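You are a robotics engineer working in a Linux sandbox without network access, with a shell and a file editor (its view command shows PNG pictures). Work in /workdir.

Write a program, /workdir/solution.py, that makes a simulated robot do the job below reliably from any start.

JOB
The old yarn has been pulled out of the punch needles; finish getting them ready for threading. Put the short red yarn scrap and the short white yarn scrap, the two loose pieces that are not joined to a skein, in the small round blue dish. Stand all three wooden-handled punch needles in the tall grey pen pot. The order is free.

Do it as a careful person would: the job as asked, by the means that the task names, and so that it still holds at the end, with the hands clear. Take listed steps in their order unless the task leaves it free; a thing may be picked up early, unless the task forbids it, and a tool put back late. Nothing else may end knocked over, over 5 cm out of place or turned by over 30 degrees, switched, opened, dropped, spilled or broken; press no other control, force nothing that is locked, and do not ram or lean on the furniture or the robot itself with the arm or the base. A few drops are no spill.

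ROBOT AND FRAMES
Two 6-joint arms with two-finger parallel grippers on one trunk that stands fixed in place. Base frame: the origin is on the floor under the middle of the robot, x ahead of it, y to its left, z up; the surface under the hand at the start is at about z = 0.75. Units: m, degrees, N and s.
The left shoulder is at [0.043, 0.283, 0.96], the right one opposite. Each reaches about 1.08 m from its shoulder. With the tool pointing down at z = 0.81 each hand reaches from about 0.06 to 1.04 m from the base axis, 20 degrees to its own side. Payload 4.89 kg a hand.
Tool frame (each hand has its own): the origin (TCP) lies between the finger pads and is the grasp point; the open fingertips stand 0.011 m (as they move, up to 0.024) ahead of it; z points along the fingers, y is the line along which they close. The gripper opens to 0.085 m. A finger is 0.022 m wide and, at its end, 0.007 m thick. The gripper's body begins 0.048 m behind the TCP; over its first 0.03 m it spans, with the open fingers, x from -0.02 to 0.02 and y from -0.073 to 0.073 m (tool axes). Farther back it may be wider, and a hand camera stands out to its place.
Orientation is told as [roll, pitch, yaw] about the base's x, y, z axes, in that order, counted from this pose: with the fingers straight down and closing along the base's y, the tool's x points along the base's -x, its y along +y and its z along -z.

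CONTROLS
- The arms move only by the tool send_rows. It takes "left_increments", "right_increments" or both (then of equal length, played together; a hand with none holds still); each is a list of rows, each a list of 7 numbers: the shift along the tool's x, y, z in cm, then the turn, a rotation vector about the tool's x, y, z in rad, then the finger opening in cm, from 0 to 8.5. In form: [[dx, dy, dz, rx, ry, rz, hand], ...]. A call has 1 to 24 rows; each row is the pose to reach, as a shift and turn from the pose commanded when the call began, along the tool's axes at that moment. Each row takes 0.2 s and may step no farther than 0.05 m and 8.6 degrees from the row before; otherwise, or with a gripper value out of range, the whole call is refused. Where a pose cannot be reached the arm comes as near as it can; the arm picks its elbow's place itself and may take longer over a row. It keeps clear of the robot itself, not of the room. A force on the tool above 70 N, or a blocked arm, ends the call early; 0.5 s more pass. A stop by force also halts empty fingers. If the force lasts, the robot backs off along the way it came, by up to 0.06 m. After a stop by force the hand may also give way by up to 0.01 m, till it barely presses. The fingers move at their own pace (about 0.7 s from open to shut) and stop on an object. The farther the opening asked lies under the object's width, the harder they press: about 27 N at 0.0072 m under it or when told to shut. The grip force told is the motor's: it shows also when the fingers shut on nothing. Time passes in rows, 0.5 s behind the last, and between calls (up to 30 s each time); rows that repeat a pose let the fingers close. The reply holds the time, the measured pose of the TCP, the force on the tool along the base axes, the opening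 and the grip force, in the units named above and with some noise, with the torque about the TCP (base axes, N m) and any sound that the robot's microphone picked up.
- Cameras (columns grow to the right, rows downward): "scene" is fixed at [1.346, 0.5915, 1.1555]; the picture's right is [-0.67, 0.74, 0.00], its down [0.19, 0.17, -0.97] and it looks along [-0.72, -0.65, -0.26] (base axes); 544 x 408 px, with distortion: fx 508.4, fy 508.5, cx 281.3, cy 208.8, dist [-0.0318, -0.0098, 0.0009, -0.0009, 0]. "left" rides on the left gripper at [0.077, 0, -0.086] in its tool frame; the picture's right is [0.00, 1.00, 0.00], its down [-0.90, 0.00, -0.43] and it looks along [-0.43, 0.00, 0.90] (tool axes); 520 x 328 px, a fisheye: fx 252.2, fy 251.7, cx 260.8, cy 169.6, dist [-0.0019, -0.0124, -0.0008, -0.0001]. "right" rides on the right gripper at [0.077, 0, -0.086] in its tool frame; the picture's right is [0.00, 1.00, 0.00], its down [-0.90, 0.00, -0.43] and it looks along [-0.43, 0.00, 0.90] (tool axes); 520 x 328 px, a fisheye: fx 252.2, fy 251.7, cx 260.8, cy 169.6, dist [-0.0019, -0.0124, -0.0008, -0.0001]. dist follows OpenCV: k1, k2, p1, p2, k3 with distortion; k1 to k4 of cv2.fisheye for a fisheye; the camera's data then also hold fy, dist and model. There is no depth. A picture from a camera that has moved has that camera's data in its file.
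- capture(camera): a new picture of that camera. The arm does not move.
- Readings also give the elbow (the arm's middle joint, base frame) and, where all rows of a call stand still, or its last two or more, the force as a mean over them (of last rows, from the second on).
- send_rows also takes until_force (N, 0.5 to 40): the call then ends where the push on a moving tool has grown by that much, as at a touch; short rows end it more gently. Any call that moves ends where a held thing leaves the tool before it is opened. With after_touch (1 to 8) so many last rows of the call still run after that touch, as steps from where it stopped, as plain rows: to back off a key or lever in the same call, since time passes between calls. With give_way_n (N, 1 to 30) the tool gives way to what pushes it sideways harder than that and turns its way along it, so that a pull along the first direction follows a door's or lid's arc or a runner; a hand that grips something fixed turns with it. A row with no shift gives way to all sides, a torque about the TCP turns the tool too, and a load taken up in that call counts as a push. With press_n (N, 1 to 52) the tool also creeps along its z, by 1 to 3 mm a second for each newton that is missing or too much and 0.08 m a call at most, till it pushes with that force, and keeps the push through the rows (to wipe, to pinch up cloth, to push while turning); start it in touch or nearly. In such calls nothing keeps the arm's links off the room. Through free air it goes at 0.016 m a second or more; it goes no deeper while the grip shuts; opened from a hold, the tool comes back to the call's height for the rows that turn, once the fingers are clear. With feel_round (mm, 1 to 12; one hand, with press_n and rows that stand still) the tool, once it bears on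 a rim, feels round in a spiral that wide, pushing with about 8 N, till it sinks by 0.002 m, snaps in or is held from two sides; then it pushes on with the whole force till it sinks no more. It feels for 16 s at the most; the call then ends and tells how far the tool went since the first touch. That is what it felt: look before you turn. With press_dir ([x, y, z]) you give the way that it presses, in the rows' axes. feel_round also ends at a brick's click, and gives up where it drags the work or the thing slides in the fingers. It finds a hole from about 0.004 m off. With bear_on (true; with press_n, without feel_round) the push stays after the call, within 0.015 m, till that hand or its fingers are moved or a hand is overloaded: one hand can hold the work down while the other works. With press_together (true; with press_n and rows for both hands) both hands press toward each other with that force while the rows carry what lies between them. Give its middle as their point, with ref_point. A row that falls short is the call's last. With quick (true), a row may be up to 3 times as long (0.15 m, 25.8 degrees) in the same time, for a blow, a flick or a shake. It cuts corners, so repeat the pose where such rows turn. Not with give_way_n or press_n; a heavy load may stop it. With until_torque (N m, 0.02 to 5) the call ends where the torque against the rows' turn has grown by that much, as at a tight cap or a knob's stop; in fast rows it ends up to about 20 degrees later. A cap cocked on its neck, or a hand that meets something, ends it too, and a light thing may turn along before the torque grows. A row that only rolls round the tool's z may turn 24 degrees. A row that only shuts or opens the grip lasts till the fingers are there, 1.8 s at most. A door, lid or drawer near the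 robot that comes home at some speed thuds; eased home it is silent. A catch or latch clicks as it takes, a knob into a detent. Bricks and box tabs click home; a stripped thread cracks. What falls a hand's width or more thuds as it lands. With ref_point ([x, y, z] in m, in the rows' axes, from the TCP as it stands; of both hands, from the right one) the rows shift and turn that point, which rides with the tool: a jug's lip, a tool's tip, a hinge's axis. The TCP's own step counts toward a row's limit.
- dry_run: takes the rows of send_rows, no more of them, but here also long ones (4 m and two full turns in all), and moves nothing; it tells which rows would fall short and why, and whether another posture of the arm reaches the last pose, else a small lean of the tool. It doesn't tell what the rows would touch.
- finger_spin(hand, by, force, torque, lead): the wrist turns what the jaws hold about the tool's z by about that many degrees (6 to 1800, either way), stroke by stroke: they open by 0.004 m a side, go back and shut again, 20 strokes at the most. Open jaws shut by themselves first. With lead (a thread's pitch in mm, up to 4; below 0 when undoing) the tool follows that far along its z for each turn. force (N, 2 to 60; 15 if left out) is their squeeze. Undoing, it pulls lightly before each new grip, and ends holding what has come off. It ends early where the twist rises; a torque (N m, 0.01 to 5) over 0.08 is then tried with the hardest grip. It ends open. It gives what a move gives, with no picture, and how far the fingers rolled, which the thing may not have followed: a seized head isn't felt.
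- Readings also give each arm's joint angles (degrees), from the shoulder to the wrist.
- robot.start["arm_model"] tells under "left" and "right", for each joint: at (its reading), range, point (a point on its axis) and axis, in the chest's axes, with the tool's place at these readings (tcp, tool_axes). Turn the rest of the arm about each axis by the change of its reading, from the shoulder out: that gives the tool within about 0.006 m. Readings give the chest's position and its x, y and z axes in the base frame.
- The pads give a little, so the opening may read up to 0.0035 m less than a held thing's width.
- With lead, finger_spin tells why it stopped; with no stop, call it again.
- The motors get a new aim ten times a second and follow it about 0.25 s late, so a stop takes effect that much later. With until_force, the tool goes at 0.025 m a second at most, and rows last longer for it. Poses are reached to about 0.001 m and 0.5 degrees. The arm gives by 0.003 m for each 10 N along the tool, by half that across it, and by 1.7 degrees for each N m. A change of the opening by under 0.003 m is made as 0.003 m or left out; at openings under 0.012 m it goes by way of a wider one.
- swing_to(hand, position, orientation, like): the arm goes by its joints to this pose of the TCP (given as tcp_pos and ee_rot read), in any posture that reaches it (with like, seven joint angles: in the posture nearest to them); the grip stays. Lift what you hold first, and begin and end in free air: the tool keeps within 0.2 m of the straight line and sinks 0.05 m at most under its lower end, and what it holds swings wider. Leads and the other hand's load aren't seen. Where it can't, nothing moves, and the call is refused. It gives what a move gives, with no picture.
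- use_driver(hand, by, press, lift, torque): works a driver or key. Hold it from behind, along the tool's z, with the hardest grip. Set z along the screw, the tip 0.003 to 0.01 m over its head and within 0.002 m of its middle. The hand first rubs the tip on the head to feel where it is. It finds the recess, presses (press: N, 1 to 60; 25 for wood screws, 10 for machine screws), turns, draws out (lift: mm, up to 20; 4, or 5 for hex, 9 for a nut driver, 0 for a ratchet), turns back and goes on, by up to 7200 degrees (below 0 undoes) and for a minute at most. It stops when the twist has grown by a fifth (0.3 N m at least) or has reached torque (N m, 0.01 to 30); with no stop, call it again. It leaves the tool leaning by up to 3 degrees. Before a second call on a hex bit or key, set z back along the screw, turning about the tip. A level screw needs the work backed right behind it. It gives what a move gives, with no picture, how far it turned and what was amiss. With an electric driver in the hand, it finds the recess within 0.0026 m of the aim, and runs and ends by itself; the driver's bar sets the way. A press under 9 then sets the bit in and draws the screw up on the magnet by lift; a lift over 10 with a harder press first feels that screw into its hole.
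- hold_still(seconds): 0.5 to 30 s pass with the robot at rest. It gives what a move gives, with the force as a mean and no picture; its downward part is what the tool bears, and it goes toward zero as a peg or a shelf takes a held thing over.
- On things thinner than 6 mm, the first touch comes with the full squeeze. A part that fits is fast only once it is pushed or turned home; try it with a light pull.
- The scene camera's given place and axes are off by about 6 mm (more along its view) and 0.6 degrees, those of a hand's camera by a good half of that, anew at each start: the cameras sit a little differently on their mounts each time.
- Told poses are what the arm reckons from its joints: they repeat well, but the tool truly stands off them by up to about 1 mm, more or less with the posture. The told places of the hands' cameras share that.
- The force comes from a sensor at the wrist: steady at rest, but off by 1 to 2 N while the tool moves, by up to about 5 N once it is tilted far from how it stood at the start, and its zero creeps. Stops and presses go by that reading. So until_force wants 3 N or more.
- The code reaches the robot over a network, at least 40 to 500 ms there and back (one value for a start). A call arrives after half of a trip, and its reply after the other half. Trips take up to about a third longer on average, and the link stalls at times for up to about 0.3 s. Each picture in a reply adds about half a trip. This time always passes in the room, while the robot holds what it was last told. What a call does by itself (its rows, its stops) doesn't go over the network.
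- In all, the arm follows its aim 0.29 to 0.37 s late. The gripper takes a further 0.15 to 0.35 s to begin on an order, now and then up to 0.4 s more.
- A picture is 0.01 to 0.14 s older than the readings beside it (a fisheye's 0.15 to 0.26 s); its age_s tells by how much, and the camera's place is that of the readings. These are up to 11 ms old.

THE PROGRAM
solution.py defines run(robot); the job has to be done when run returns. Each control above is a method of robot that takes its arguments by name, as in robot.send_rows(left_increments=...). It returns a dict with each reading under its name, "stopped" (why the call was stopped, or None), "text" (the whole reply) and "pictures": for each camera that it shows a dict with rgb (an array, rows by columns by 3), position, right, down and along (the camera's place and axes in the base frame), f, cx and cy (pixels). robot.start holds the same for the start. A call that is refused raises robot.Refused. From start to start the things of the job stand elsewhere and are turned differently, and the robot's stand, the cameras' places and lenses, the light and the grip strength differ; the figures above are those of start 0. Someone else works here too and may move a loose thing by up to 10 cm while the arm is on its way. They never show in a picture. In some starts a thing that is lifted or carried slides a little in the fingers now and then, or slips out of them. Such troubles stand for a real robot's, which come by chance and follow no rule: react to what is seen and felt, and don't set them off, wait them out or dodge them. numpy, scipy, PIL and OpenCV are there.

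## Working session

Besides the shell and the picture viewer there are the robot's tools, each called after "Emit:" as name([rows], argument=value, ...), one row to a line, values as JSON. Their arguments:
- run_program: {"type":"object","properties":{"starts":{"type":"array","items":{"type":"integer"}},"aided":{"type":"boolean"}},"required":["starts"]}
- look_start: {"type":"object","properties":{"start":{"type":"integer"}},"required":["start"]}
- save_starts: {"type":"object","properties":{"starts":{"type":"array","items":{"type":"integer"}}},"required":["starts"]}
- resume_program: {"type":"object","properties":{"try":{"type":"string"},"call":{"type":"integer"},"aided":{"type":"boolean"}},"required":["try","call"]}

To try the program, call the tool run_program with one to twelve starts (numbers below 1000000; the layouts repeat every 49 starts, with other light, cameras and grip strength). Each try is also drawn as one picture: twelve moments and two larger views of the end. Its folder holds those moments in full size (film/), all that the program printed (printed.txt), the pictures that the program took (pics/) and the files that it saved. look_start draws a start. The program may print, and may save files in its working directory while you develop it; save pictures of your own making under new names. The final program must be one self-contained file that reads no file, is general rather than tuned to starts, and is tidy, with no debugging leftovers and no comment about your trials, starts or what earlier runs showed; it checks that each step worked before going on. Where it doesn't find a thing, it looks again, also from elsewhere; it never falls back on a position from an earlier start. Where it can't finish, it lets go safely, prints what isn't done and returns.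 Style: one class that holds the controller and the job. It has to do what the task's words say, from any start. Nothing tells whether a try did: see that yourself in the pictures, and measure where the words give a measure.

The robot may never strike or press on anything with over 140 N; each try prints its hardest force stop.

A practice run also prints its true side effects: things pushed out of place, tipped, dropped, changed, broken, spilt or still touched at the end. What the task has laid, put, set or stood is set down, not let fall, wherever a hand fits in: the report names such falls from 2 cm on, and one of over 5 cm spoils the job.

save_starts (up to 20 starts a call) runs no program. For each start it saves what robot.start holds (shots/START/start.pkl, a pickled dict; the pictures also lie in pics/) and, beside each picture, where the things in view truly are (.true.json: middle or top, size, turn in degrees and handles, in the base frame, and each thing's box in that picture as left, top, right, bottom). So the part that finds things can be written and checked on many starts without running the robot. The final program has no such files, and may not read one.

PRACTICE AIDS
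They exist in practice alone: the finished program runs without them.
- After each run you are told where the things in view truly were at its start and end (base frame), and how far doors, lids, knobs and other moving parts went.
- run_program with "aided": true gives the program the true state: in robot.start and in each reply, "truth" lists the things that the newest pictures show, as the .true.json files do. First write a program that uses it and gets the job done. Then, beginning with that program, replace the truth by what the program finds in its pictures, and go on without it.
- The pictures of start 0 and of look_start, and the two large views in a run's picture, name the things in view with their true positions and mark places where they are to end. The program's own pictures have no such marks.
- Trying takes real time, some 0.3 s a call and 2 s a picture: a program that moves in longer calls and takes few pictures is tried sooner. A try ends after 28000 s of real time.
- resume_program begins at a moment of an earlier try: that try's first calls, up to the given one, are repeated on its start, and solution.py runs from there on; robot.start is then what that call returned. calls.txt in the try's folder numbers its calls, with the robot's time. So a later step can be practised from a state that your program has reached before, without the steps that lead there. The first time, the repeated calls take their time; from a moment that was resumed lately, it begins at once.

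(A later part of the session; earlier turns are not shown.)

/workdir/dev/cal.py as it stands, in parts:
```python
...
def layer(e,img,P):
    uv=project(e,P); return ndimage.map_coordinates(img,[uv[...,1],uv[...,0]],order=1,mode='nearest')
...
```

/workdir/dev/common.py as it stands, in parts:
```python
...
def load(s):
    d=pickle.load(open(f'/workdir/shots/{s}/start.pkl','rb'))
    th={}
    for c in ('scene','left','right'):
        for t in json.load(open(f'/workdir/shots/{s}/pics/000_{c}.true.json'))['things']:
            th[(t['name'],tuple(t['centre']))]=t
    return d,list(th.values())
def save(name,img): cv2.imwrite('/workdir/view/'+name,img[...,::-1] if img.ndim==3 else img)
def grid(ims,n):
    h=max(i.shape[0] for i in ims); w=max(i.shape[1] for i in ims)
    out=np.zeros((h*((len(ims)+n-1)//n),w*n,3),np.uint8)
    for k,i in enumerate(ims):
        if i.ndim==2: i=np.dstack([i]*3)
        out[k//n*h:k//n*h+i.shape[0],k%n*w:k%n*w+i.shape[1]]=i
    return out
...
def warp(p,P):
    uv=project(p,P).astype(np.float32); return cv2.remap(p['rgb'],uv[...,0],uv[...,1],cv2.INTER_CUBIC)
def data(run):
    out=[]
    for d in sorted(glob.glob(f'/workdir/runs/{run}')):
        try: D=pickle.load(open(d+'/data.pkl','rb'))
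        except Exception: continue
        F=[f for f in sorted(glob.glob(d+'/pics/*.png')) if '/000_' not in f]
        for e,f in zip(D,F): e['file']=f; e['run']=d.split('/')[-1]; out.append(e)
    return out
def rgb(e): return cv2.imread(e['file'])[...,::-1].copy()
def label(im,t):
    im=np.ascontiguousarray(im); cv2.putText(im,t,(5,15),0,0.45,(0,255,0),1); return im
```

View /workdir/view/a.png

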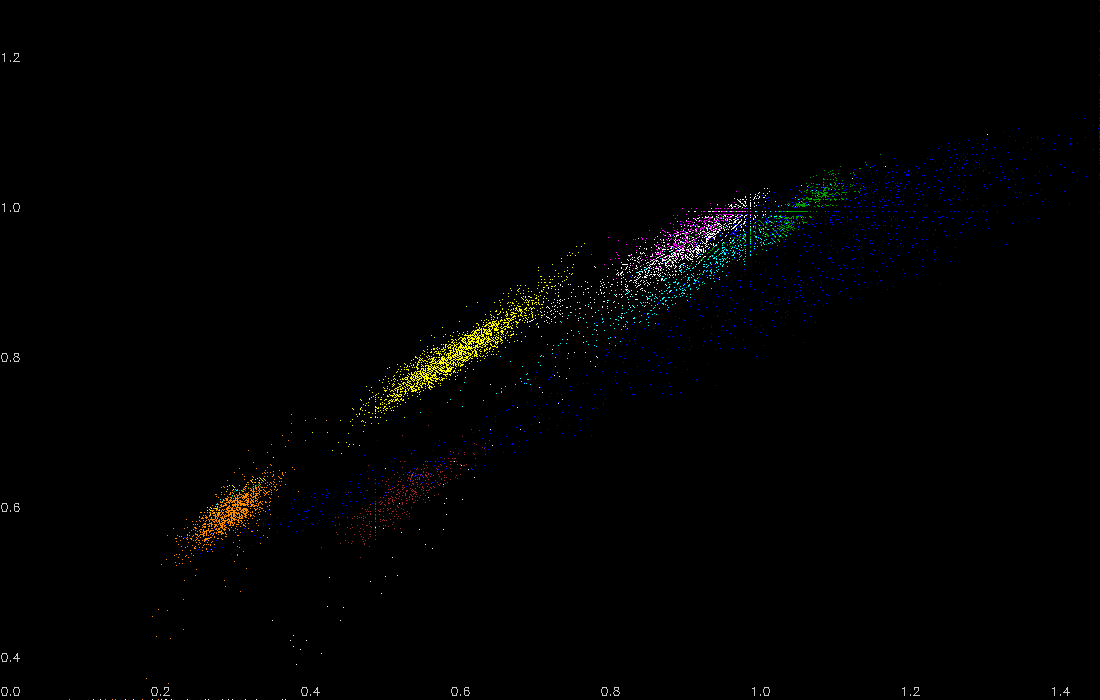

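```bash
mkdir -p /workdir/dev/src && cd /workdir/dev/src && cat > a_head.py <<'E'
"""Put the two yarn scraps in the blue dish and stand the three punch needles in the pen pot.

The left hand works and looks. A scrap is pinched near one end, hung over the dish and coiled
into it. A needle is taken by its steel shaft, turned upright and lowered, handle first, until it
touches the pot's floor. Lengths are in metres and angles in degrees.
"""
import itertools

import cv2
import numpy as np
from scipy import ndimage
from scipy.spatial.transform import Rotation

UP = np.array([0.0, 0.0, 1.0])
FINGERS_DOWN = np.diag([-1.0, 1.0, -1.0])

# The robot.
WIDE = 0.085                                # full opening of the fingers
CAMERA = np.array([0.077, 0.0, -0.086])     # nominal place of the hand camera, tool frame
REACH = 0.81                                # from the arm's foot to the end of its forearm
TWIST_LIMIT = 172                           # of the last wrist joint

# The table and the things on it.
TABLE = 0.75
CLEAR_HEIGHT = 0.862                        # over everything but needles that stand in the pot
OVERHANG_DEPTH, OVERHANG_HEIGHT = 0.145, 1.0    # the phone holder juts in over the far edge
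DISH_RADIUS, DISH_RIM = 0.045, 0.796
POT_RADIUS, POT_RIM = 0.04, 0.848
NEEDLE_AXIS = 0.7648                        # height of a lying needle's collar
BUTT = 0.087                                # from the collar to the handle's end
GRIP = 0.032                                # from the collar to where the shaft is held
HANDLE = np.array([                         # distance from the collar, radius there
    (-0.012, 0.0045), (-0.006, 0.006), (-0.002, 0.015), (0.002, 0.015), (0.006, 0.009),
    (0.013, 0.0075), (0.027, 0.0098), (0.045, 0.008), (0.065, 0.0065), (0.074, 0.008),
    (0.080, 0.013), (0.084, 0.013)])


def unit(vector):
    vector = np.asarray(vector, float)
    return vector / np.linalg.norm(vector, axis=-1, keepdims=True)


def level(heading):
    """The level unit vector, or vectors, of a heading."""
    angle = np.radians(heading)
    return np.stack([np.cos(angle), np.sin(angle), 0 * angle], -1)


def bearing(vector):
    return np.degrees(np.arctan2(vector[1], vector[0]))


def apart(points, point):
    """Distance seen from above."""
    return np.linalg.norm(np.asarray(points)[..., :2] - np.asarray(point)[..., :2], axis=-1)


def at(point, height):
    return np.array([point[0], point[1], height])


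def turn(axis, angle):
    return Rotation.from_rotvec(unit(axis) * np.radians(angle)).as_matrix()


def aim(heading=0.0, lean=0.0, roll=0.0):
    """Tool axes with the fingers leaning toward a heading; a roll of 180 puts the camera ahead."""
    return turn(UP, heading) @ turn([0, -1, 0], lean) @ FINGERS_DOWN @ turn(UP, roll)


def ring(radius, height):
    return level(np.arange(0, 360, 12.0)) * radius + UP * height


def lattice(middle, spans, steps):
    """All points of a regular grid around a middle, in any number of dimensions."""
    ticks = [m + np.arange(-round(span / step), round(span / step) + 1) * step
             for m, span, step in zip(middle, spans, steps)]
    return np.stack(np.meshgrid(*ticks, indexing="ij"), -1).reshape(-1, len(ticks))


def peak(score, middle, spans, steps):
    """The best point of a coarse-to-fine grid search, and its score."""
    spans, steps = np.array(spans, float), np.array(steps, float)
    for _ in range(3):
        points = lattice(middle, spans, steps)
        scores = np.concatenate([score(points[i:i + 2000]) for i in range(0, len(points), 2000)])
        middle, spans, steps = points[scores.argmax()], np.minimum(spans, steps), steps / 3
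    return middle, scores.max()


def disc(size):
    return cv2.getStructuringElement(cv2.MORPH_ELLIPSE, (size, size))


E
cat > c_see.py <<'E'
    # ------------------------------------------------------------------ pictures

    def develop(self, raw):
        """A picture's true viewpoint and its colour layers, blank where the hand hides the room."""
        place, axes = self.measured()
        picture = dict(raw, position=place + axes @ self.mount,
                       axes=np.column_stack([raw["right"], raw["down"], raw["along"]]))
        red, green, blue = cv2.split(cv2.GaussianBlur(np.float32(raw["rgb"]), None, 0.7))
        hidden = cv2.dilate(cv2.erode(np.uint8(red + green + blue < 30), disc(5)), disc(11))
        half = self.width() / 2
        tip = np.interp(half, [0.018, WIDE / 2], [0.024, 0.011])
        finger = [(y, z) for y in (half - 0.002, half + 0.016) for z in (tip - 0.045, tip + 0.001)]
        links = [(half - 0.004, tip - 0.04), (half + 0.04, tip - 0.04), (0, -0.075), (0.075, -0.075)]
        for side, (depth, outline) in itertools.product((-1, 1), ((0.013, finger), (0.021, links))):
            corners = np.array([(x, side * y, z) for x in (-depth, depth) for y, z in outline])
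            pixels = np.int32(self.project(picture, place + corners @ axes.T))
            cv2.fillConvexPoly(hidden, cv2.convexHull(pixels), 1)
        red = np.where(hidden, np.float32("nan"), red + 1)
        picture.update(red=red, pale=green / red, cool=blue / red, warm=(green - blue) / red)
        return picture

    @staticmethod
    def project(picture, points):
        """The pixels of base-frame points in a fisheye picture."""
        local = np.float32((points - picture["position"]) @ picture["axes"])
        off_axis = np.hypot(local[..., 0], local[..., 1]) + 1e-9
        angle = np.arctan2(off_axis, local[..., 2])
        scale = angle * np.polyval(np.float32([*picture["dist"][::-1], 1]), angle ** 2) / off_axis
        return np.float32(np.stack([picture["cx"] + picture["f"] * scale * local[..., 0],
                                    picture["cy"] + picture["fy"] * scale * local[..., 1]], -1))

    def sample(self, picture, layer, points):
        """A layer's values at base-frame points; not a number where they are not seen."""
        pixels = self.project(picture, points)
        rows = pixels.reshape(len(pixels), -1, 2)
        values = cv2.remap(picture[layer], rows, None, cv2.INTER_LINEAR, borderValue=np.nan)
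        return values.reshape(pixels.shape[:-1])

    def contrast(self, picture, layer, inner, outer, cap):
        """By how much a layer is higher at inner points than at their outer partners, from -1 to 1."""
        step = self.sample(picture, layer, inner) - self.sample(picture, layer, outer)
        return np.nan_to_num(np.clip(step / cap, -1, 1))

    def calibrate(self, pictures):
        """Find how the camera sits on its mount from the outline of the open fingers."""
        place, axes = self.measured()
        orange = np.max([np.float32(p["rgb"][..., 0]) - p["rgb"][..., 2] for p in pictures], 0)
        picture = dict(pictures[-1], orange=cv2.GaussianBlur(orange, None, 1.0))
        corners = np.array([(0.011, 0.0495, -0.002), (0.011, 0.0495, 0.008), (0.011, 0.0425, 0.008),
                            (-0.011, 0.0425, 0.008), (-0.011, 0.0425, -0.023)])
        points, inward = [], []
        for side in (-1, 1):
            outline = corners * (1, side, 1)
            for start, end in zip(outline, outline[1:]):
                points += list(np.linspace(start, end, 8)[1:-1])
                inward += [unit(np.cross(end - start, start - CAMERA)) * side * 0.0008] * 6

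        def score(shifts):
            seen = place + (np.array(points) - shifts[:, None]) @ axes.T
            gap = np.array(inward) @ axes.T
            return self.contrast(picture, "orange", seen - gap, seen + gap, 150).mean(1)

        shift, quality = peak(score, (0, 0, 0), (0.012, 0.012, 0.016), (0.001, 0.001, 0.001))
        if quality > 0.15:
            self.mount = self.mount + shift
        return quality > 0.15

    # ------------------------------------------------------------------ finding things in a picture

    def find_edge(self, picture):
        """The x of the table's far edge."""
        line = lattice((0, 0.1, TABLE), (0, 0.25, 0), (1, 0.01, 1))

        def score(places):
            points = places[:, None] + line
            return self.contrast(picture, "warm", points - (0.006, 0, 0), points + (0.006, 0, 0), 0.25).mean(1)

        place, quality = peak(score, (1.1, 0, 0), (0.25, 0, 0), (0.003, 1, 1))
        self.quality = quality
        return place[0] if quality > 0.25 else None

    def find_dish(self, picture, near, span):
        """The dish's foot: a round pale thing with a blue line along its rim."""
        def outline(places):
            places = places[:, None]
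            return self.contrast(picture, "cool", places + ring(DISH_RADIUS - 0.003, DISH_RIM),
                                 places + ring(DISH_RADIUS + 0.003, DISH_RIM), 0.5).mean(1)

        def lining(places):
            places = places[:, None]
            return self.contrast(picture, "cool", places + ring(DISH_RADIUS - 0.0015, DISH_RIM),
                                 places + ring(DISH_RADIUS - 0.007, DISH_RIM), 0.2).mean(1)

        place, quality = peak(lambda p: outline(p) + lining(p), at(near, 0), (span, span, 0), (0.003, 0.003, 1))
        self.quality = outline(place[None])[0], lining(place[None])[0]
        return at(place, TABLE) if quality > 0.7 else None

    def find_pot(self, picture, near, span):
        """The pot's foot: a thin grey hoop high over a grey disc."""
        picture = dict(picture, grey=np.minimum(picture["cool"], 0.95))

        def hoop(places):
            rim, inside, outside = (places[:, None] + ring(POT_RADIUS + gap, POT_RIM - 0.001)
                                    for gap in (-0.001, -0.009, 0.003))
            return np.minimum(self.contrast(picture, "grey", rim, inside, 0.15),
                              self.contrast(picture, "grey", rim, outside, 0.4)).mean(1)

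        def foot(places):
            inside, outside = (places[:, None] + ring(POT_RADIUS + gap, TABLE + 0.004) for gap in (-0.003, 0.003))
            return self.contrast(picture, "grey", inside, outside, 0.4).mean(1)

        place, quality = peak(lambda p: hoop(p) + foot(p) / 2, at(near, 0), (span, span, 0), (0.0025, 0.0025, 1))
        self.quality = hoop(place[None])[0], foot(place[None])[0]
        return at(place, TABLE) if quality > 0.45 else None

    def needle_match(self, picture, collars, axes, gap):
        """How well wooden handles with these collars and axes fit a picture, up to 1."""
        along = np.arange(HANDLE[0, 0], HANDLE[-1, 0], gap * 1.5)
        radius = np.interp(along, *HANDLE.T)[:, None]
        middles = collars[:, None] + axes[:, None] * along[:, None]
        across = unit(np.cross(axes, collars - picture["position"]))[:, None]
        sides = [self.contrast(picture, "wood", middles + side * across * (radius - gap),
                               middles + side * across * (radius + gap), 0.16).mean(1) for side in (-1, 1)]
        return (sides[0] + sides[1] + np.minimum(*sides)) / 3

    def top_view(self, picture, layers, height, step):
        """Layers of a picture laid out on a level plane over the work area, and that plane's points."""
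        points = lattice((0.72, 0.08, height), (0.48, 0.42, 0), (step, step, 1))
        points = points.reshape(2 * round(0.48 / step) + 1, -1, 3)
        return points, [self.sample(picture, layer, points) for layer in layers]

    def find_needles(self, picture):
        """The needles that lie on the table, each as its collar and the heading of its handle."""
        points, (pale, warm) = self.top_view(picture, ("pale", "warm"), NEEDLE_AXIS, 0.003)
        raised = cv2.morphologyEx(np.nan_to_num(pale, nan=1), cv2.MORPH_TOPHAT, disc(15))
        bellies = points[cv2.erode(np.uint8((raised > 0.07) & (warm > 0.1)), disc(3)) > 0]
        picture = dict(picture, wood=picture["pale"])
        guesses = []
        for heading in range(0, 360, 6) if len(bellies) else ():
            collars = bellies - level(heading) * 0.03
            scores = self.needle_match(picture, collars, np.tile(level(heading), (len(collars), 1)), 0.003)
            guesses += [(s, *c, heading) for s, c in zip(scores[scores > 0.3], collars[scores > 0.3])]

        def score(poses):
            return self.needle_match(picture, poses[:, :3], level(poses[:, 3]), 0.0015)

        fits, tried = [], []
        for _, *pose in sorted(guesses, reverse=True):
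            if len(tried) < 12 and all(apart(pose, other) > 0.015 for other in tried):
                tried.append(pose)
                fits.append(peak(score, pose, (0.0045, 0.0045, 0, 6), (0.0015, 0.0015, 1, 2)))
        needles = []
        self.quality = []
        for pose, quality in sorted(fits, key=lambda fit: -fit[1]):
            collar, heading = pose[:3], pose[3]
            middle = collar + level(heading) * 0.04
            if quality > 0.2 and all(apart(middle, c + level(h) * 0.04) > 0.02 for c, h in needles):
                needles.append((collar, heading))
                self.quality.append(quality)
        return needles

E
cd .. && cat > off.py <<'E'
from common import *
import time,sys
np.set_printoptions(suppress=True,linewidth=200,precision=2)
ns={}
exec(open('/workdir/dev/src/a_head.py').read()+'class Job:\n'+open('/workdir/dev/src/c_see.py').read(),ns)
globals().update({k:v for k,v in ns.items() if not k.startswith('__')})
class Off(Job):
    mount=CAMERA; dish=None; pot=None
    def measured(s): return s.e['pose']
    def width(s): return s.e['width']
    def pic(s,e): s.e=e; return s.develop(dict(e,rgb=rgb(e)))
def runs(g):
    D=data(g)
    try: C=pickle.load(open('/workdir/dev/mount.pkl','rb'))
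    except Exception: C={}
    for r in sorted(set(e['run'] for e in D)):
        es=[e for e in D if e['run']==r]; j=Off()
        if 'mount' in es[-1]: j.mount=es[-1]['mount']
        elif r in C: j.mount=C[r]
        else:
            assert j.calibrate([j.pic(e) for e in es[:2]]); C[r]=j.mount; pickle.dump(C,open('/workdir/dev/mount.pkl','wb'))
        j.bias=np.mean([e['pose'][0]+e['pose'][1]@CAMERA-e['position'] for e in es if e['hand']=='left'],0)
        yield r,j,es
def stat(n,v):
    v=np.array(v,float); print(n,len(v),'mean',v.mean(0),'sd',v.std(0),'min',v.min(0),'max',v.max(0))
E
cat > t5.py <<'E'
from off import *
S={}; ims=[]
for r,j,es in runs('00[678]*'):
    S.setdefault('mount',[]).append((j.mount-CAMERA)*1000)
    for e in es:
        t=e['tag']; T=e['truth']
        if r in('008_start56','008_start50') and t in('survey','hang','pregrasp') and len(ims)<8 and e is [x for x in es if x['tag']==t][0]:
            p=j.pic(e); im=p['rgb'].copy(); im[np.isnan(p['red']),1]=140; ims.append(im)
        for n,f,tags in(('pen pot',j.find_pot,('edge','potcheck','stage')),('dish for yarn ends',j.find_dish,('dishcheck','overdish','survey'))):
            if t in tags:
                p=j.pic(e); c=np.array(T[n][0]['centre']); uv=j.project(p,c)
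                if uv[1]<25: continue
                q=f(p,c+[0.0313,0.0217,0],0.1)
                if q is None or apart(q,c)>0.006: print(r,t,e['file'][-12:],n,q if q is None else (q-c)*1000,np.array(j.quality)); continue
                S.setdefault(n+t,[]).append(np.r_[(q-c)[:2]*1000,(q-c-j.bias)[:2]*1000,j.quality])
        if t=='edge': S.setdefault('edge',[]).append([1000*(j.find_edge(j.pic(e))-T['punch needle'][1]['centre'][0]),j.quality])
for k,v in S.items(): stat(k,v)
save('a.png',grid(ims,3))
E
time python3 t5.py
```

```text
006_start19 survey 004_left.png dish for yarn ends [ -6.37  -0.3  -23.  ] [0.56 0.16]
006_start19 stage 120_left.png pen pot None [0.27 0.35]
006_start24 survey 004_left.png dish for yarn ends None [0.19 0.31]
006_start24 stage 071_left.png pen pot None [0.17 0.41]
006_start24 stage 097_left.png pen pot None [0.15 0.34]
006_start24 stage 121_left.png pen pot None [0.12 0.35]
006_start7 stage 072_left.png pen pot None [0.2  0.39]
006_start7 stage 098_left.png pen pot None [0.14 0.31]
006_start7 potcheck 109_left.png pen pot None [-0.    0.01]
007_start3 stage 096_left.png pen pot [ -5.92  -2.19 -49.  ] [0.32 0.61]
007_start3 stage 116_left.png pen pot [ -6.48  -0.52 -49.  ] [0.3  0.59]
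008_start71 stage 076_left.png pen pot [ -6.76  -2.19 -49.  ] [0.35 0.61]
008_start71 stage 097_left.png pen pot [ -7.87  -2.19 -49.  ] [0.36 0.63]
008_start75 stage 097_left.png pen pot [ -6.48  -1.08 -49.  ] [0.4  0.61]
008_start75 stage 117_left.png pen pot [ -6.48  -0.24 -49.  ] [0.42 0.58]
mount 23 mean [-0.38 -0.49  0.37] sd [2.32 1.98 2.78] min [-3.78 -4.56 -7.33] max [5.11 3.44 5.11]
dish for yarn endssurvey 26 mean [0.63 0.89 0.86 0.96 0.91 0.3 ] sd [1.94 0.94 2.07 1.27 0.13 0.12] min [-3.7  -1.63 -2.8  -1.38  0.6   0.09] max [4.97 2.37 4.8  3.45 1.   0.51]
dish for yarn endsoverdish 46 mean [0.99 0.   1.19 0.12 0.98 0.68] sd [0.69 0.54 1.26 1.03 0.01 0.14] min [-0.37 -1.3  -1.43 -2.05  0.94  0.41] max [2.63 1.03 3.52 2.12 1.   0.92]
dish for yarn endsdishcheck 66 mean [-0.32  0.07 -0.15  0.18  1.    0.95] sd [0.81 0.66 1.29 1.08 0.   0.06] min [-2.03 -1.3  -2.77 -2.38  1.    0.73] max [1.63 1.37 2.27 2.32 1.   1.  ]
pen potstage 50 mean [-2.67 -0.53 -2.58 -0.38  0.4   0.6 ] sd [1.81 1.   1.9  1.29 0.08 0.05] min [-5.64 -2.74 -6.66 -2.84  0.26  0.35] max [0.74 1.42 0.86 1.84 0.63 0.66]
pen potpotcheck 78 mean [0.47 0.2  0.58 0.29 0.64 0.55] sd [1.05 0.66 1.32 1.07 0.19 0.13] min [-2.31 -1.63 -1.94 -2.1   0.25  0.1 ] max [2.69 1.42 4.   2.43 1.   0.79]
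pen potedge 12 mean [-0.27  0.43 -0.2   0.56  0.36  0.65] sd [1.79 1.   2.29 1.49 0.11 0.05] min [-2.87 -2.19 -3.88 -2.93  0.2   0.6 ] max [3.24 1.7  4.55 2.16 0.55 0.78]
edge 12 mean [207.64   0.52] sd [2.28 0.06] min [204.33   0.42] max [212.33   0.65]
real	0m37.928s
user	0m29.914s
sys	0m6.233s
```

View /workdir/view/a.png

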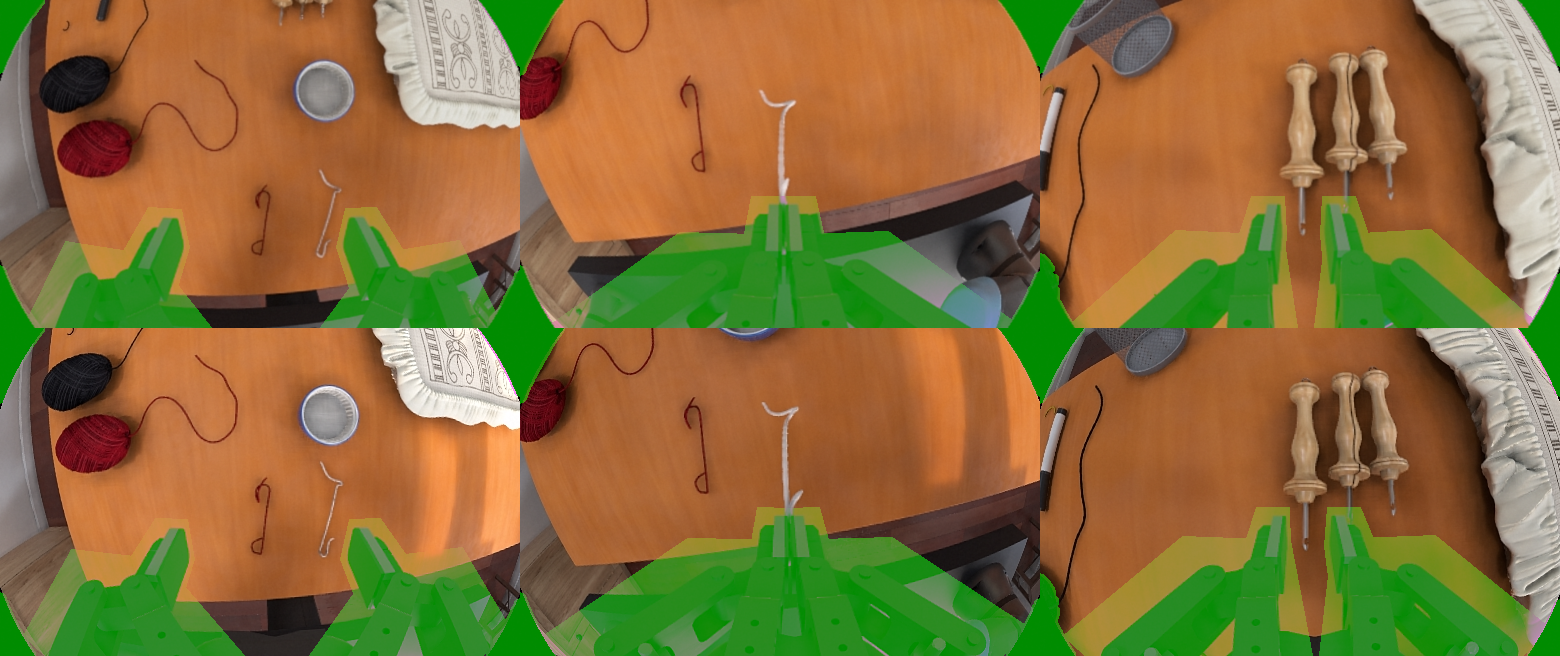

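```bash
cd /workdir/dev && sed -i 's/ring(POT_RADIUS + gap, POT_RIM - 0.001)/ring(POT_RADIUS + gap, POT_RIM - 0.003)/; s/for gap in (-0.001, -0.009, 0.003))/for gap in (-0.0005, -0.009, 0.006))/' src/c_see.py && cat > t6.py <<'E'
from off import *
S={}
for r,j,es in runs('00[78]*'):
    for e in es:
        t=e['tag']; T=e['truth']
        if t in ('edge','potcheck','stage'):
            p=j.pic(e); c=np.array(T['pen pot'][0]['centre']); q=j.find_pot(p,c+[0.0313,0.0217,0],0.05)
            if q is None or apart(q,c)>0.007: print(r,t,e['file'][-12:],q if q is None else (q-c)*1000,np.array(j.quality))
            else: S.setdefault('pot'+t,[]).append(np.r_[(q-c)[:2]*1000,j.quality])
        if t in('edge','needles','pregrasp'):
            p=j.pic(e); t0=time.time(); F=j.find_needles(p); S.setdefault('time',[]).append([time.time()-t0]); used=set()
            for n in T['punch needle']:
                if n['centre'][2]>0.77: continue
                h=n['yaw']-180; col=np.array(n['centre'])+level(h)*(n['size'][0]/2-0.094)
                m=[i for i,(c,H) in enumerate(F) if apart(c,col)<0.008 and level(H)@level(h)>0.98]
                if not m: print('miss',r,t,e['file'][-12:],n['size'][0]); continue
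                used.add(m[0]); c,H=F[m[0]]; S.setdefault(t+str(n['size'][0]),[]).append([1000*(c-col)@level(h),1000*(c-col)@level(h+90),(H-h+180)%360-180,j.quality[m[0]]])
            for i,(c,H) in enumerate(F):
                if i not in used: S.setdefault('false'+t,[]).append([j.quality[i]])
for k,v in sorted(S.items()): stat(k,v)
E
time python3 t6.py
```

```text
edge0.132 12 mean [0.85 0.26 0.26 0.65] sd [3.   0.54 0.67 0.06] min [-4.27 -0.75 -0.78  0.56] max [5.29 1.19 1.22 0.79]
edge0.136 12 mean [-1.05 -0.1   0.    0.63] sd [2.06 0.72 0.44 0.08] min [-4.1  -1.53 -0.89  0.52] max [2.73 0.53 0.67 0.77]
edge0.139 12 mean [-0.08 -0.1   0.04  0.63] sd [1.64 0.59 0.41 0.05] min [-3.04 -0.94 -0.44  0.55] max [2.33 0.9  0.89 0.74]
falseedge 11 mean [0.48] sd [0.05] min [0.38] max [0.57]
falseneedles 21 mean [0.58] sd [0.02] min [0.52] max [0.62]
falsepregrasp 136 mean [0.52] sd [0.05] min [0.39] max [0.6]
needles0.132 20 mean [ 0.11  0.48 -0.28  0.89] sd [0.61 0.58 0.33 0.02] min [-0.69 -1.03 -1.    0.84] max [1.24 1.28 0.11 0.91]
needles0.136 20 mean [-0.83 -0.07  0.    0.88] sd [0.67 0.48 0.23 0.03] min [-2.04 -1.21 -0.44  0.84] max [0.74 0.67 0.44 0.92]
needles0.139 20 mean [-0.83  0.06 -0.31  0.85] sd [0.58 0.46 0.28 0.03] min [-1.69 -0.91 -0.89  0.79] max [0.39 0.66 0.22 0.9 ]
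potedge 12 mean [0.88 0.75 0.51 0.66] sd [1.8  1.05 0.12 0.05] min [-1.48 -1.91  0.31  0.61] max [4.63 2.26 0.74 0.8 ]
potpotcheck 71 mean [0.94 0.3  0.72 0.56] sd [0.91 0.71 0.15 0.14] min [-0.92 -1.08  0.45  0.1 ] max [3.24 1.98 1.   0.78]
potstage 54 mean [-1.06 -0.26  0.54  0.61] sd [2.19 0.9  0.11 0.03] min [-5.09 -1.91  0.31  0.55] max [3.52 1.42 0.82 0.68]
pregrasp0.132 54 mean [ 0.11  0.37 -0.46  0.84] sd [0.89 0.5  0.34 0.06] min [-1.8  -0.98 -1.22  0.73] max [2.37 1.25 0.33 0.92]
pregrasp0.136 37 mean [-0.65 -0.36  0.13  0.85] sd [0.85 0.51 0.4  0.02] min [-2.32 -1.67 -0.67  0.82] max [0.96 0.68 0.89 0.89]
pregrasp0.139 20 mean [-0.45  0.12 -0.5   0.87] sd [0.72 0.42 0.33 0.02] min [-2.37 -0.71 -1.33  0.84] max [0.8  0.71 0.22 0.89]
time 86 mean [0.41] sd [0.06] min [0.28] max [0.52]
real	0m43.100s
user	0m41.862s
sys	0m0.918s
```

```bash
cd /workdir/dev && python3 - <<'E'
s=open('src/c_see.py').read()
a=s.index("        needles = []\n        self.quality = []")
s=s[:a]+'''        needles, taken = [], np.zeros((0, 3))
        self.quality = []
        for pose, quality in sorted(fits, key=lambda fit: -fit[1]):
            spine = np.linspace(pose[:3], pose[:3] + level(pose[3]) * BUTT, 12)
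            if quality > 0.2 and not (apart(spine[:, None], taken) < 0.012).any():
                needles.append((pose[:3], pose[3]))
                taken = np.vstack([taken, spine])
                self.quality.append(quality)
        return needles

    def find_yarn(self, picture, colour, height=TABLE + 0.003):
        """The thin strands of a colour, each as its points, and whether it ends free all round."""
        step = 0.00125
        points, (red, pale, cool) = self.top_view(picture, ("red", "pale", "cool"), height, step)
        unseen = np.isnan(red)
        red, pale, cool = (np.where(unseen, np.nanmedian(layer), layer) for layer in (red, pale, cool))
        if colour == "red":
            ridge = cv2.morphologyEx(pale, cv2.MORPH_BLACKHAT, disc(15)) * (pale < 0.7) * (cool < 0.45)
            bulk = pale < 0.4
        else:
            ridge = cv2.morphologyEx(cool, cv2.MORPH_TOPHAT, disc(11))
            ridge *= red > 0.8 * cv2.medianBlur(np.uint8(red - 1), 21)
            bulk = cool > 0.75
        bulk = cv2.morphologyEx(np.uint8(bulk), cv2.MORPH_OPEN, disc(17))
        bound = cv2.dilate(bulk | np.uint8(unseen), disc(9)) > 0
        labels, count = ndimage.label(cv2.dilate(np.uint8(ridge > 0.08), disc(5)))
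        strands = []
        for number, box in enumerate(ndimage.find_objects(labels), 1):
            mine = (labels[box] == number) & (ridge[box] > 0.08)
            if (ridge[box][mine] > 0.14).sum() >= 25:
                strands.append((points[box][mine], not bound[box][mine].any()))
        self.debug = ridge, bound
        return strands

'''
open('src/c_see.py','w').write(s)
E
python3 t6.py | grep -e false -e miss; cat > t7.py <<'E'
from off import *
ims=[]
for r,j,es in runs('00[78]*'):
    if r not in ('007_start0','008_start56','008_start53','008_start60'): continue
    e=es[1 if r[2]=='7' else 0]; p=j.pic(e)
    P,_=j.top_view(p,(),0.753,.00125); im=warp(dict(e,rgb=p['rgb'],position=p['position']),P); o=[]
    for c in('red','white'): j.find_yarn(p,c); o.append(np.uint8(np.clip(j.debug[0]*900,0,255)))
    f=lambda a:a[60:540,100:600][::-1,::-1]
    ims.append(np.vstack([f(im),f(np.dstack([o[0],o[1],o[1]]))]))
save('a.png',grid(ims,4))
E
python3 t7.py
```

```text
(no output)
```

View /workdir/view/a.png

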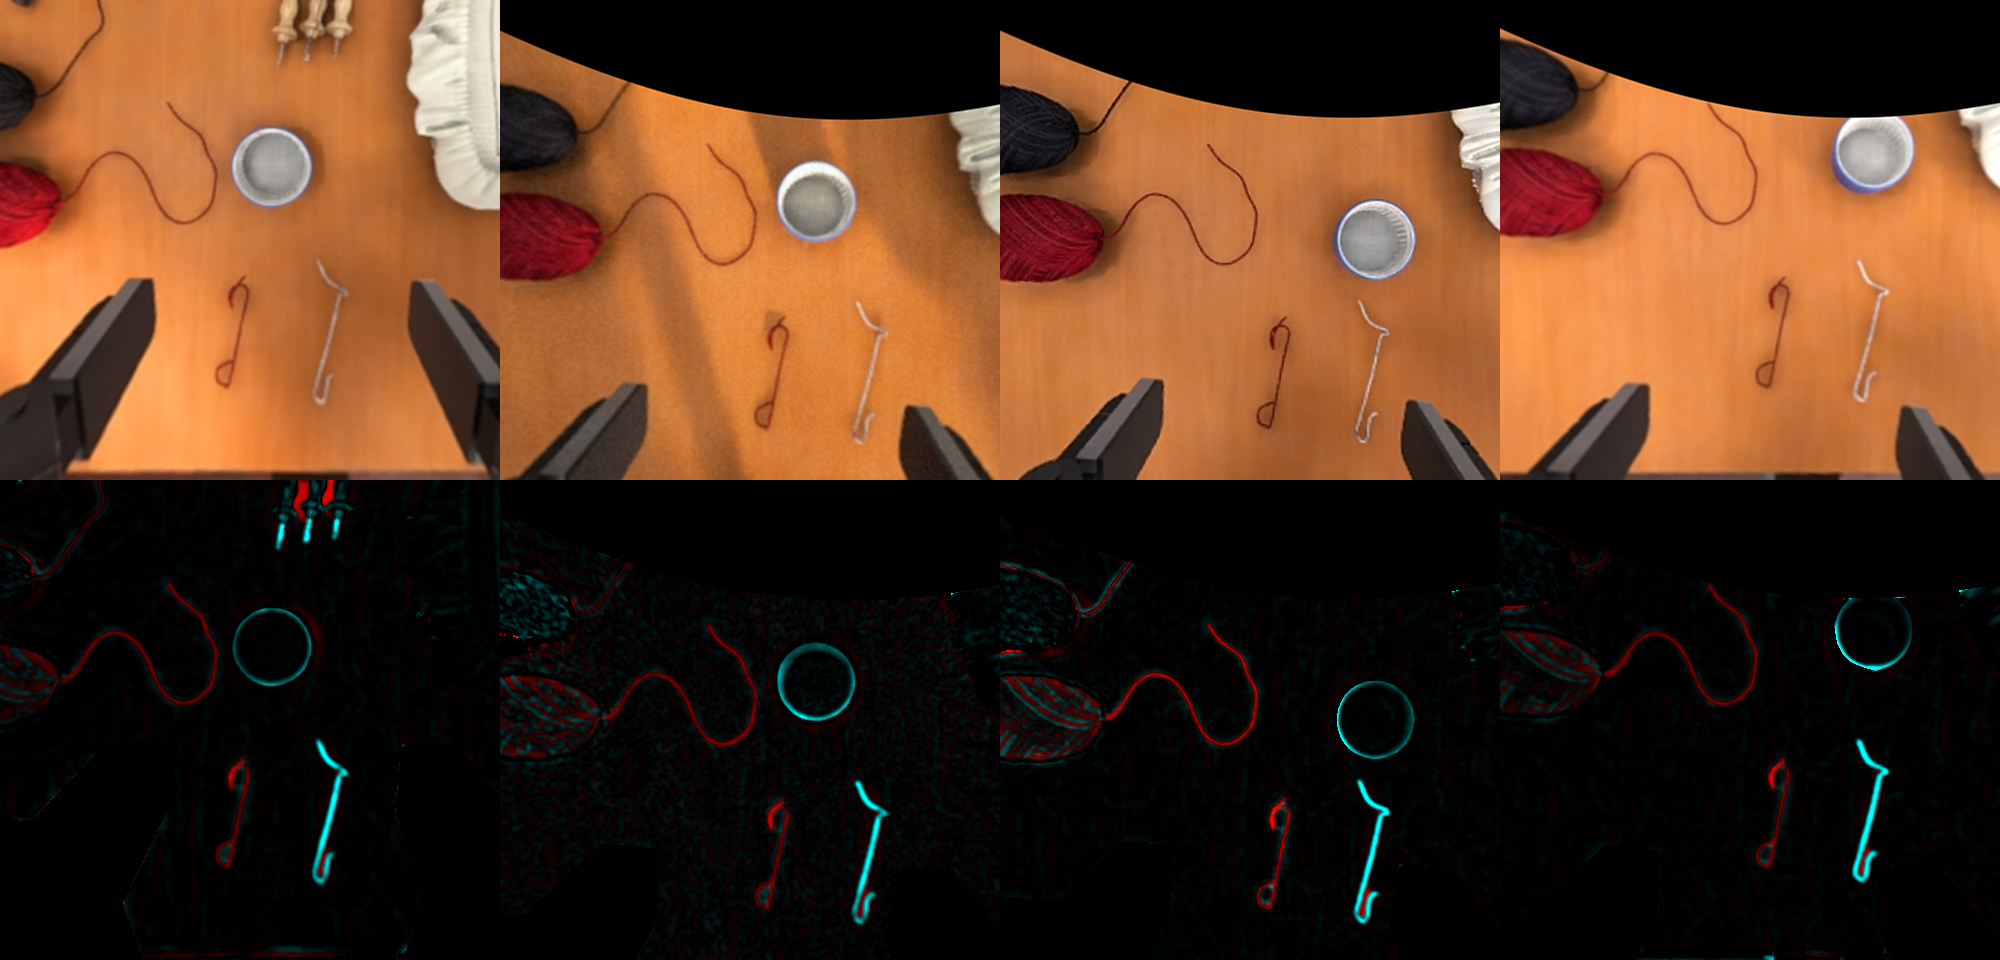

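```bash
cd /workdir/dev && python3 - <<'E'
s=open('src/c_see.py').read()
a=s.index("    def find_yarn(")
s=s[:a]+'''    def find_yarn(self, picture, colour, height=TABLE + 0.003):
        """The thin strands of a colour, longest first.

        Each comes as its length, its points, and whether it is seen whole and joins no skein.
        """
        step = 0.00125
        points, layers = self.top_view(picture, ("red", "pale", "cool", "warm"), height, step)
        unseen = np.isnan(layers[0])
        red, pale, cool, warm = (np.where(unseen, np.nanmedian(layer), layer) for layer in layers)
        whitish = (cool - cv2.morphologyEx(median(cool, 9), cv2.MORPH_OPEN, np.ones((41, 41))) > 0.12) & (warm < 0.26)
        bulk = opened((whitish | (warm < 0.15)) & ~unseen, 13)
        shade = red / median(red, 21)
        if colour == "red":
            tint = pale / median(pale, 21)
            yarn = (shade * tint < 0.85) & (tint < 0.95)
            sure = (tint < 0.9) & (tint < shade ** 0.35)
        else:
            yarn = whitish & (shade > 0.75)
            sure = shade > 0.9
        yarn &= ~grown(bulk, 7) & ~unseen
        bound = grown(unseen | (bulk & (pale < 0.45)), 15)
        labels, _ = ndimage.label(grown(yarn, 5))
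        strands = []
        for number, box in enumerate(ndimage.find_objects(labels), 1):
            patch = labels[box] == number
            mine = patch & yarn[box]
            if sure[box][mine].sum() > max(15, 0.3 * mine.sum()):
                outlines, _ = cv2.findContours(np.uint8(patch), cv2.RETR_LIST, cv2.CHAIN_APPROX_NONE)
                length = step * sum(cv2.arcLength(line, True) for line in outlines) / 2
                strands.append((length, points[box][mine], not bound[box][mine].any(), sure[box][mine].mean()))
        self.debug = yarn, bulk
        return sorted(strands, key=lambda strand: -strand[0])

'''
open('src/c_see.py','w').write(s)
h=open('src/a_head.py').read()
h+='''def grown(mask, size):
    return cv2.dilate(np.uint8(mask), disc(size)) > 0


def opened(mask, size):
    """A mask without its parts that are narrower than a size."""
    return cv2.morphologyEx(np.uint8(mask), cv2.MORPH_OPEN, disc(size)) > 0


def median(layer, size):
    """The local median of a positive layer."""
    scale = 250 / np.percentile(layer, 99.5)
    return np.float32((cv2.medianBlur(np.uint8(np.clip(layer * scale, 0, 255)), size) + 0.5) / scale)


'''
open('src/a_head.py','w').write(h)
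E
cat > t7.py <<'E'
from off import *
S={}
for r,j,es in runs(sys.argv[1]):
    for e in es:
        t=e['tag']; T=e['truth']
        if t not in('survey','edge','scrap','scrapclose','dishcheck','needles','potcheck'): continue
        p=j.pic(e)
        for c in('red','white'):
            y=T[c+' yarn scrap'][0]; F=j.find_yarn(p,c); hit=False
            for L,P,free,q in F:
                true=y['centre'][2]<0.757 and apart(P.mean(0),y['centre'])<0.07
                if true:
                    hit=True
                    if t in('survey','scrap') and (L<0.17 or not free): print('part',r,t,e['file'][-12:],c,round(L,3),free)
                    S.setdefault(c+t,[]).append([L*100,free,q])
                elif free and L>0.06: print('false',r,t,e['file'][-12:],c,round(L,3),round(q,2),P.mean(0))
            if not hit and t in('survey','scrap') and y['centre'][2]<0.757 and not(c=='white' and e is not es[3] and t=='scrap'): print('miss',r,t,e['file'][-12:],c)
for k,v in sorted(S.items()): stat(k,v)
E
time python3 t7.py '00[678]*' | tail -70
```

```text
false 008_start70 edge 008_left.png white 0.063 0.71 [1.01 0.06 0.75]
false 008_start70 dishcheck 034_left.png red 0.076 0.97 [ 0.94 -0.11  0.75]
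false 008_start70 dishcheck 059_left.png red 0.083 0.98 [ 0.93 -0.11  0.75]
false 008_start70 potcheck 063_left.png red 0.219 0.52 [ 1.01 -0.22  0.75]
false 008_start70 potcheck 063_left.png white 0.261 0.61 [0.91 0.08 0.75]
false 008_start70 needles 065_left.png red 0.128 0.82 [ 0.91 -0.11  0.75]
false 008_start70 needles 065_left.png red 0.069 0.5 [ 0.88 -0.07  0.75]
false 008_start70 needles 065_left.png white 0.14 0.64 [0.9  0.18 0.75]
false 008_start70 potcheck 087_left.png red 0.213 0.39 [ 1.01 -0.22  0.75]
false 008_start70 potcheck 087_left.png red 0.128 0.72 [0.89 0.1  0.75]
false 008_start70 potcheck 087_left.png white 0.262 0.56 [0.91 0.08 0.75]
false 008_start70 potcheck 087_left.png white 0.061 0.96 [0.89 0.1  0.75]
false 008_start70 potcheck 108_left.png red 0.214 0.4 [ 1.01 -0.22  0.75]
false 008_start70 potcheck 108_left.png red 0.165 0.36 [0.91 0.09 0.75]
false 008_start70 potcheck 108_left.png red 0.061 0.9 [0.9  0.13 0.75]
false 008_start70 potcheck 108_left.png white 0.259 0.52 [0.9  0.07 0.75]
false 008_start70 potcheck 108_left.png white 0.1 0.9 [0.9  0.11 0.75]
false 008_start70 potcheck 128_left.png red 0.19 0.37 [ 1.02 -0.22  0.75]
false 008_start70 potcheck 128_left.png red 0.164 0.47 [0.9  0.09 0.75]
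false 008_start70 potcheck 128_left.png red 0.061 0.9 [0.9  0.13 0.75]
false 008_start70 potcheck 128_left.png white 0.264 0.62 [0.89 0.1  0.75]
false 008_start70 potcheck 128_left.png white 0.088 0.66 [0.94 0.04 0.75]
false 008_start71 edge 007_left.png red 0.328 0.32 [0.87 0.29 0.75]
false 008_start71 dishcheck 033_left.png red 0.065 1.0 [ 0.88 -0.01  0.75]
false 008_start71 potcheck 062_left.png red 0.065 0.9 [0.72 0.18 0.75]
false 008_start71 potcheck 062_left.png white 0.063 0.52 [0.99 0.11 0.75]
false 008_start71 needles 064_left.png red 0.092 0.74 [ 0.87 -0.01  0.75]
false 008_start71 potcheck 086_left.png red 0.067 0.9 [0.72 0.18 0.75]
false 008_start71 potcheck 086_left.png white 0.066 0.57 [0.98 0.11 0.75]
false 008_start71 potcheck 107_left.png red 0.068 0.89 [0.72 0.18 0.75]
false 008_start71 potcheck 107_left.png white 0.097 0.98 [0.97 0.2  0.75]
false 008_start71 potcheck 107_left.png white 0.06 0.55 [0.99 0.11 0.75]
false 008_start71 potcheck 127_left.png red 0.091 0.88 [0.71 0.18 0.75]
false 008_start71 potcheck 127_left.png white 0.13 0.83 [0.96 0.2  0.75]
false 008_start71 potcheck 127_left.png white 0.093 0.93 [0.96 0.15 0.75]
false 008_start71 potcheck 127_left.png white 0.064 0.45 [0.98 0.11 0.75]
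part 008_start75 survey 005_left.png white 0.249 False
false 008_start75 dishcheck 033_left.png red 0.064 1.0 [ 0.93 -0.11  0.75]
false 008_start75 potcheck 062_left.png white 0.082 0.51 [1.06 0.   0.75]
false 008_start75 needles 065_left.png red 0.089 0.74 [ 0.92 -0.11  0.75]
false 008_start75 potcheck 086_left.png white 0.081 0.57 [1.06 0.   0.75]
false 008_start75 potcheck 107_left.png white 0.082 0.36 [1.06 0.11 0.75]
false 008_start75 potcheck 107_left.png white 0.081 0.58 [1.06 0.   0.75]
false 008_start75 potcheck 107_left.png white 0.077 1.0 [1.04 0.08 0.75]
false 008_start75 potcheck 127_left.png white 0.163 0.81 [1.06 0.02 0.75]
false 008_start76 dishcheck 059_left.png red 0.07 0.72 [ 0.87 -0.02  0.75]
false 008_start76 needles 066_left.png red 0.063 0.86 [ 0.84 -0.02  0.75]
false 008_start76 potcheck 108_left.png white 0.061 0.85 [1.02 0.19 0.75]
false 008_start76 potcheck 128_left.png white 0.181 0.82 [1.03 0.16 0.75]
false 008_start76 potcheck 128_left.png white 0.069 0.55 [1.02 0.23 0.75]
part 008_start78 survey 005_left.png white 0.252 False
false 008_start78 dishcheck 034_left.png red 0.073 0.97 [ 0.93 -0.11  0.75]
false 008_start78 dishcheck 059_left.png red 0.073 0.98 [ 0.93 -0.11  0.75]
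false 008_start78 potcheck 063_left.png white 0.085 0.54 [1.05 0.05 0.75]
false 008_start78 needles 066_left.png white 0.064 0.63 [1.01 0.22 0.75]
false 008_start78 potcheck 087_left.png white 0.088 0.52 [1.05 0.05 0.75]
false 008_start78 potcheck 108_left.png white 0.135 0.85 [1.02 0.14 0.75]
false 008_start78 potcheck 108_left.png white 0.102 0.58 [1.05 0.06 0.75]
false 008_start78 potcheck 128_left.png white 0.132 0.83 [1.02 0.15 0.75]
false 008_start78 potcheck 128_left.png white 0.09 0.49 [1.06 0.06 0.75]
false 008_start78 potcheck 128_left.png white 0.083 0.94 [1.03 0.08 0.75]
reddishcheck 20 mean [22.36  0.5   0.88] sd [2.84 0.5  0.04] min [14.21  0.    0.78] max [25.02  1.    0.94]
rededge 3 mean [3.82 0.   0.76] sd [1.09 0.   0.14] min [2.3  0.   0.58] max [4.78 0.   0.9 ]
redscrap 46 mean [23.86  1.    0.92] sd [0.19 0.   0.03] min [23.44  1.    0.81] max [24.17  1.    0.96]
redscrapclose 46 mean [23.98  0.43  0.92] sd [0.23 0.5  0.02] min [23.46  0.    0.86] max [24.69  1.    0.95]
redsurvey 32 mean [23.4   0.97  0.81] sd [2.83 0.17 0.1 ] min [8.23 0.   0.49] max [24.38  1.    0.93]
whitedishcheck 22 mean [21.22  0.32  0.89] sd [6.88 0.47 0.05] min [8.86 0.   0.8 ] max [27.79  1.    0.97]
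whitescrap 23 mean [26.06  1.    0.94] sd [0.84 0.   0.03] min [24.42  1.    0.83] max [27.4   1.    0.99]
whitescrapclose 23 mean [25.54  0.    0.84] sd [0.38 0.   0.05] min [24.84  0.    0.74] max [26.28  0.    0.93]
whitesurvey 32 mean [22.49  0.75  0.97] sd [4.52 0.43 0.03] min [9.7  0.   0.88] max [26.77  1.    1.  ]
real	2m44.851s
user	2m22.143s
sys	0m23.907s
```

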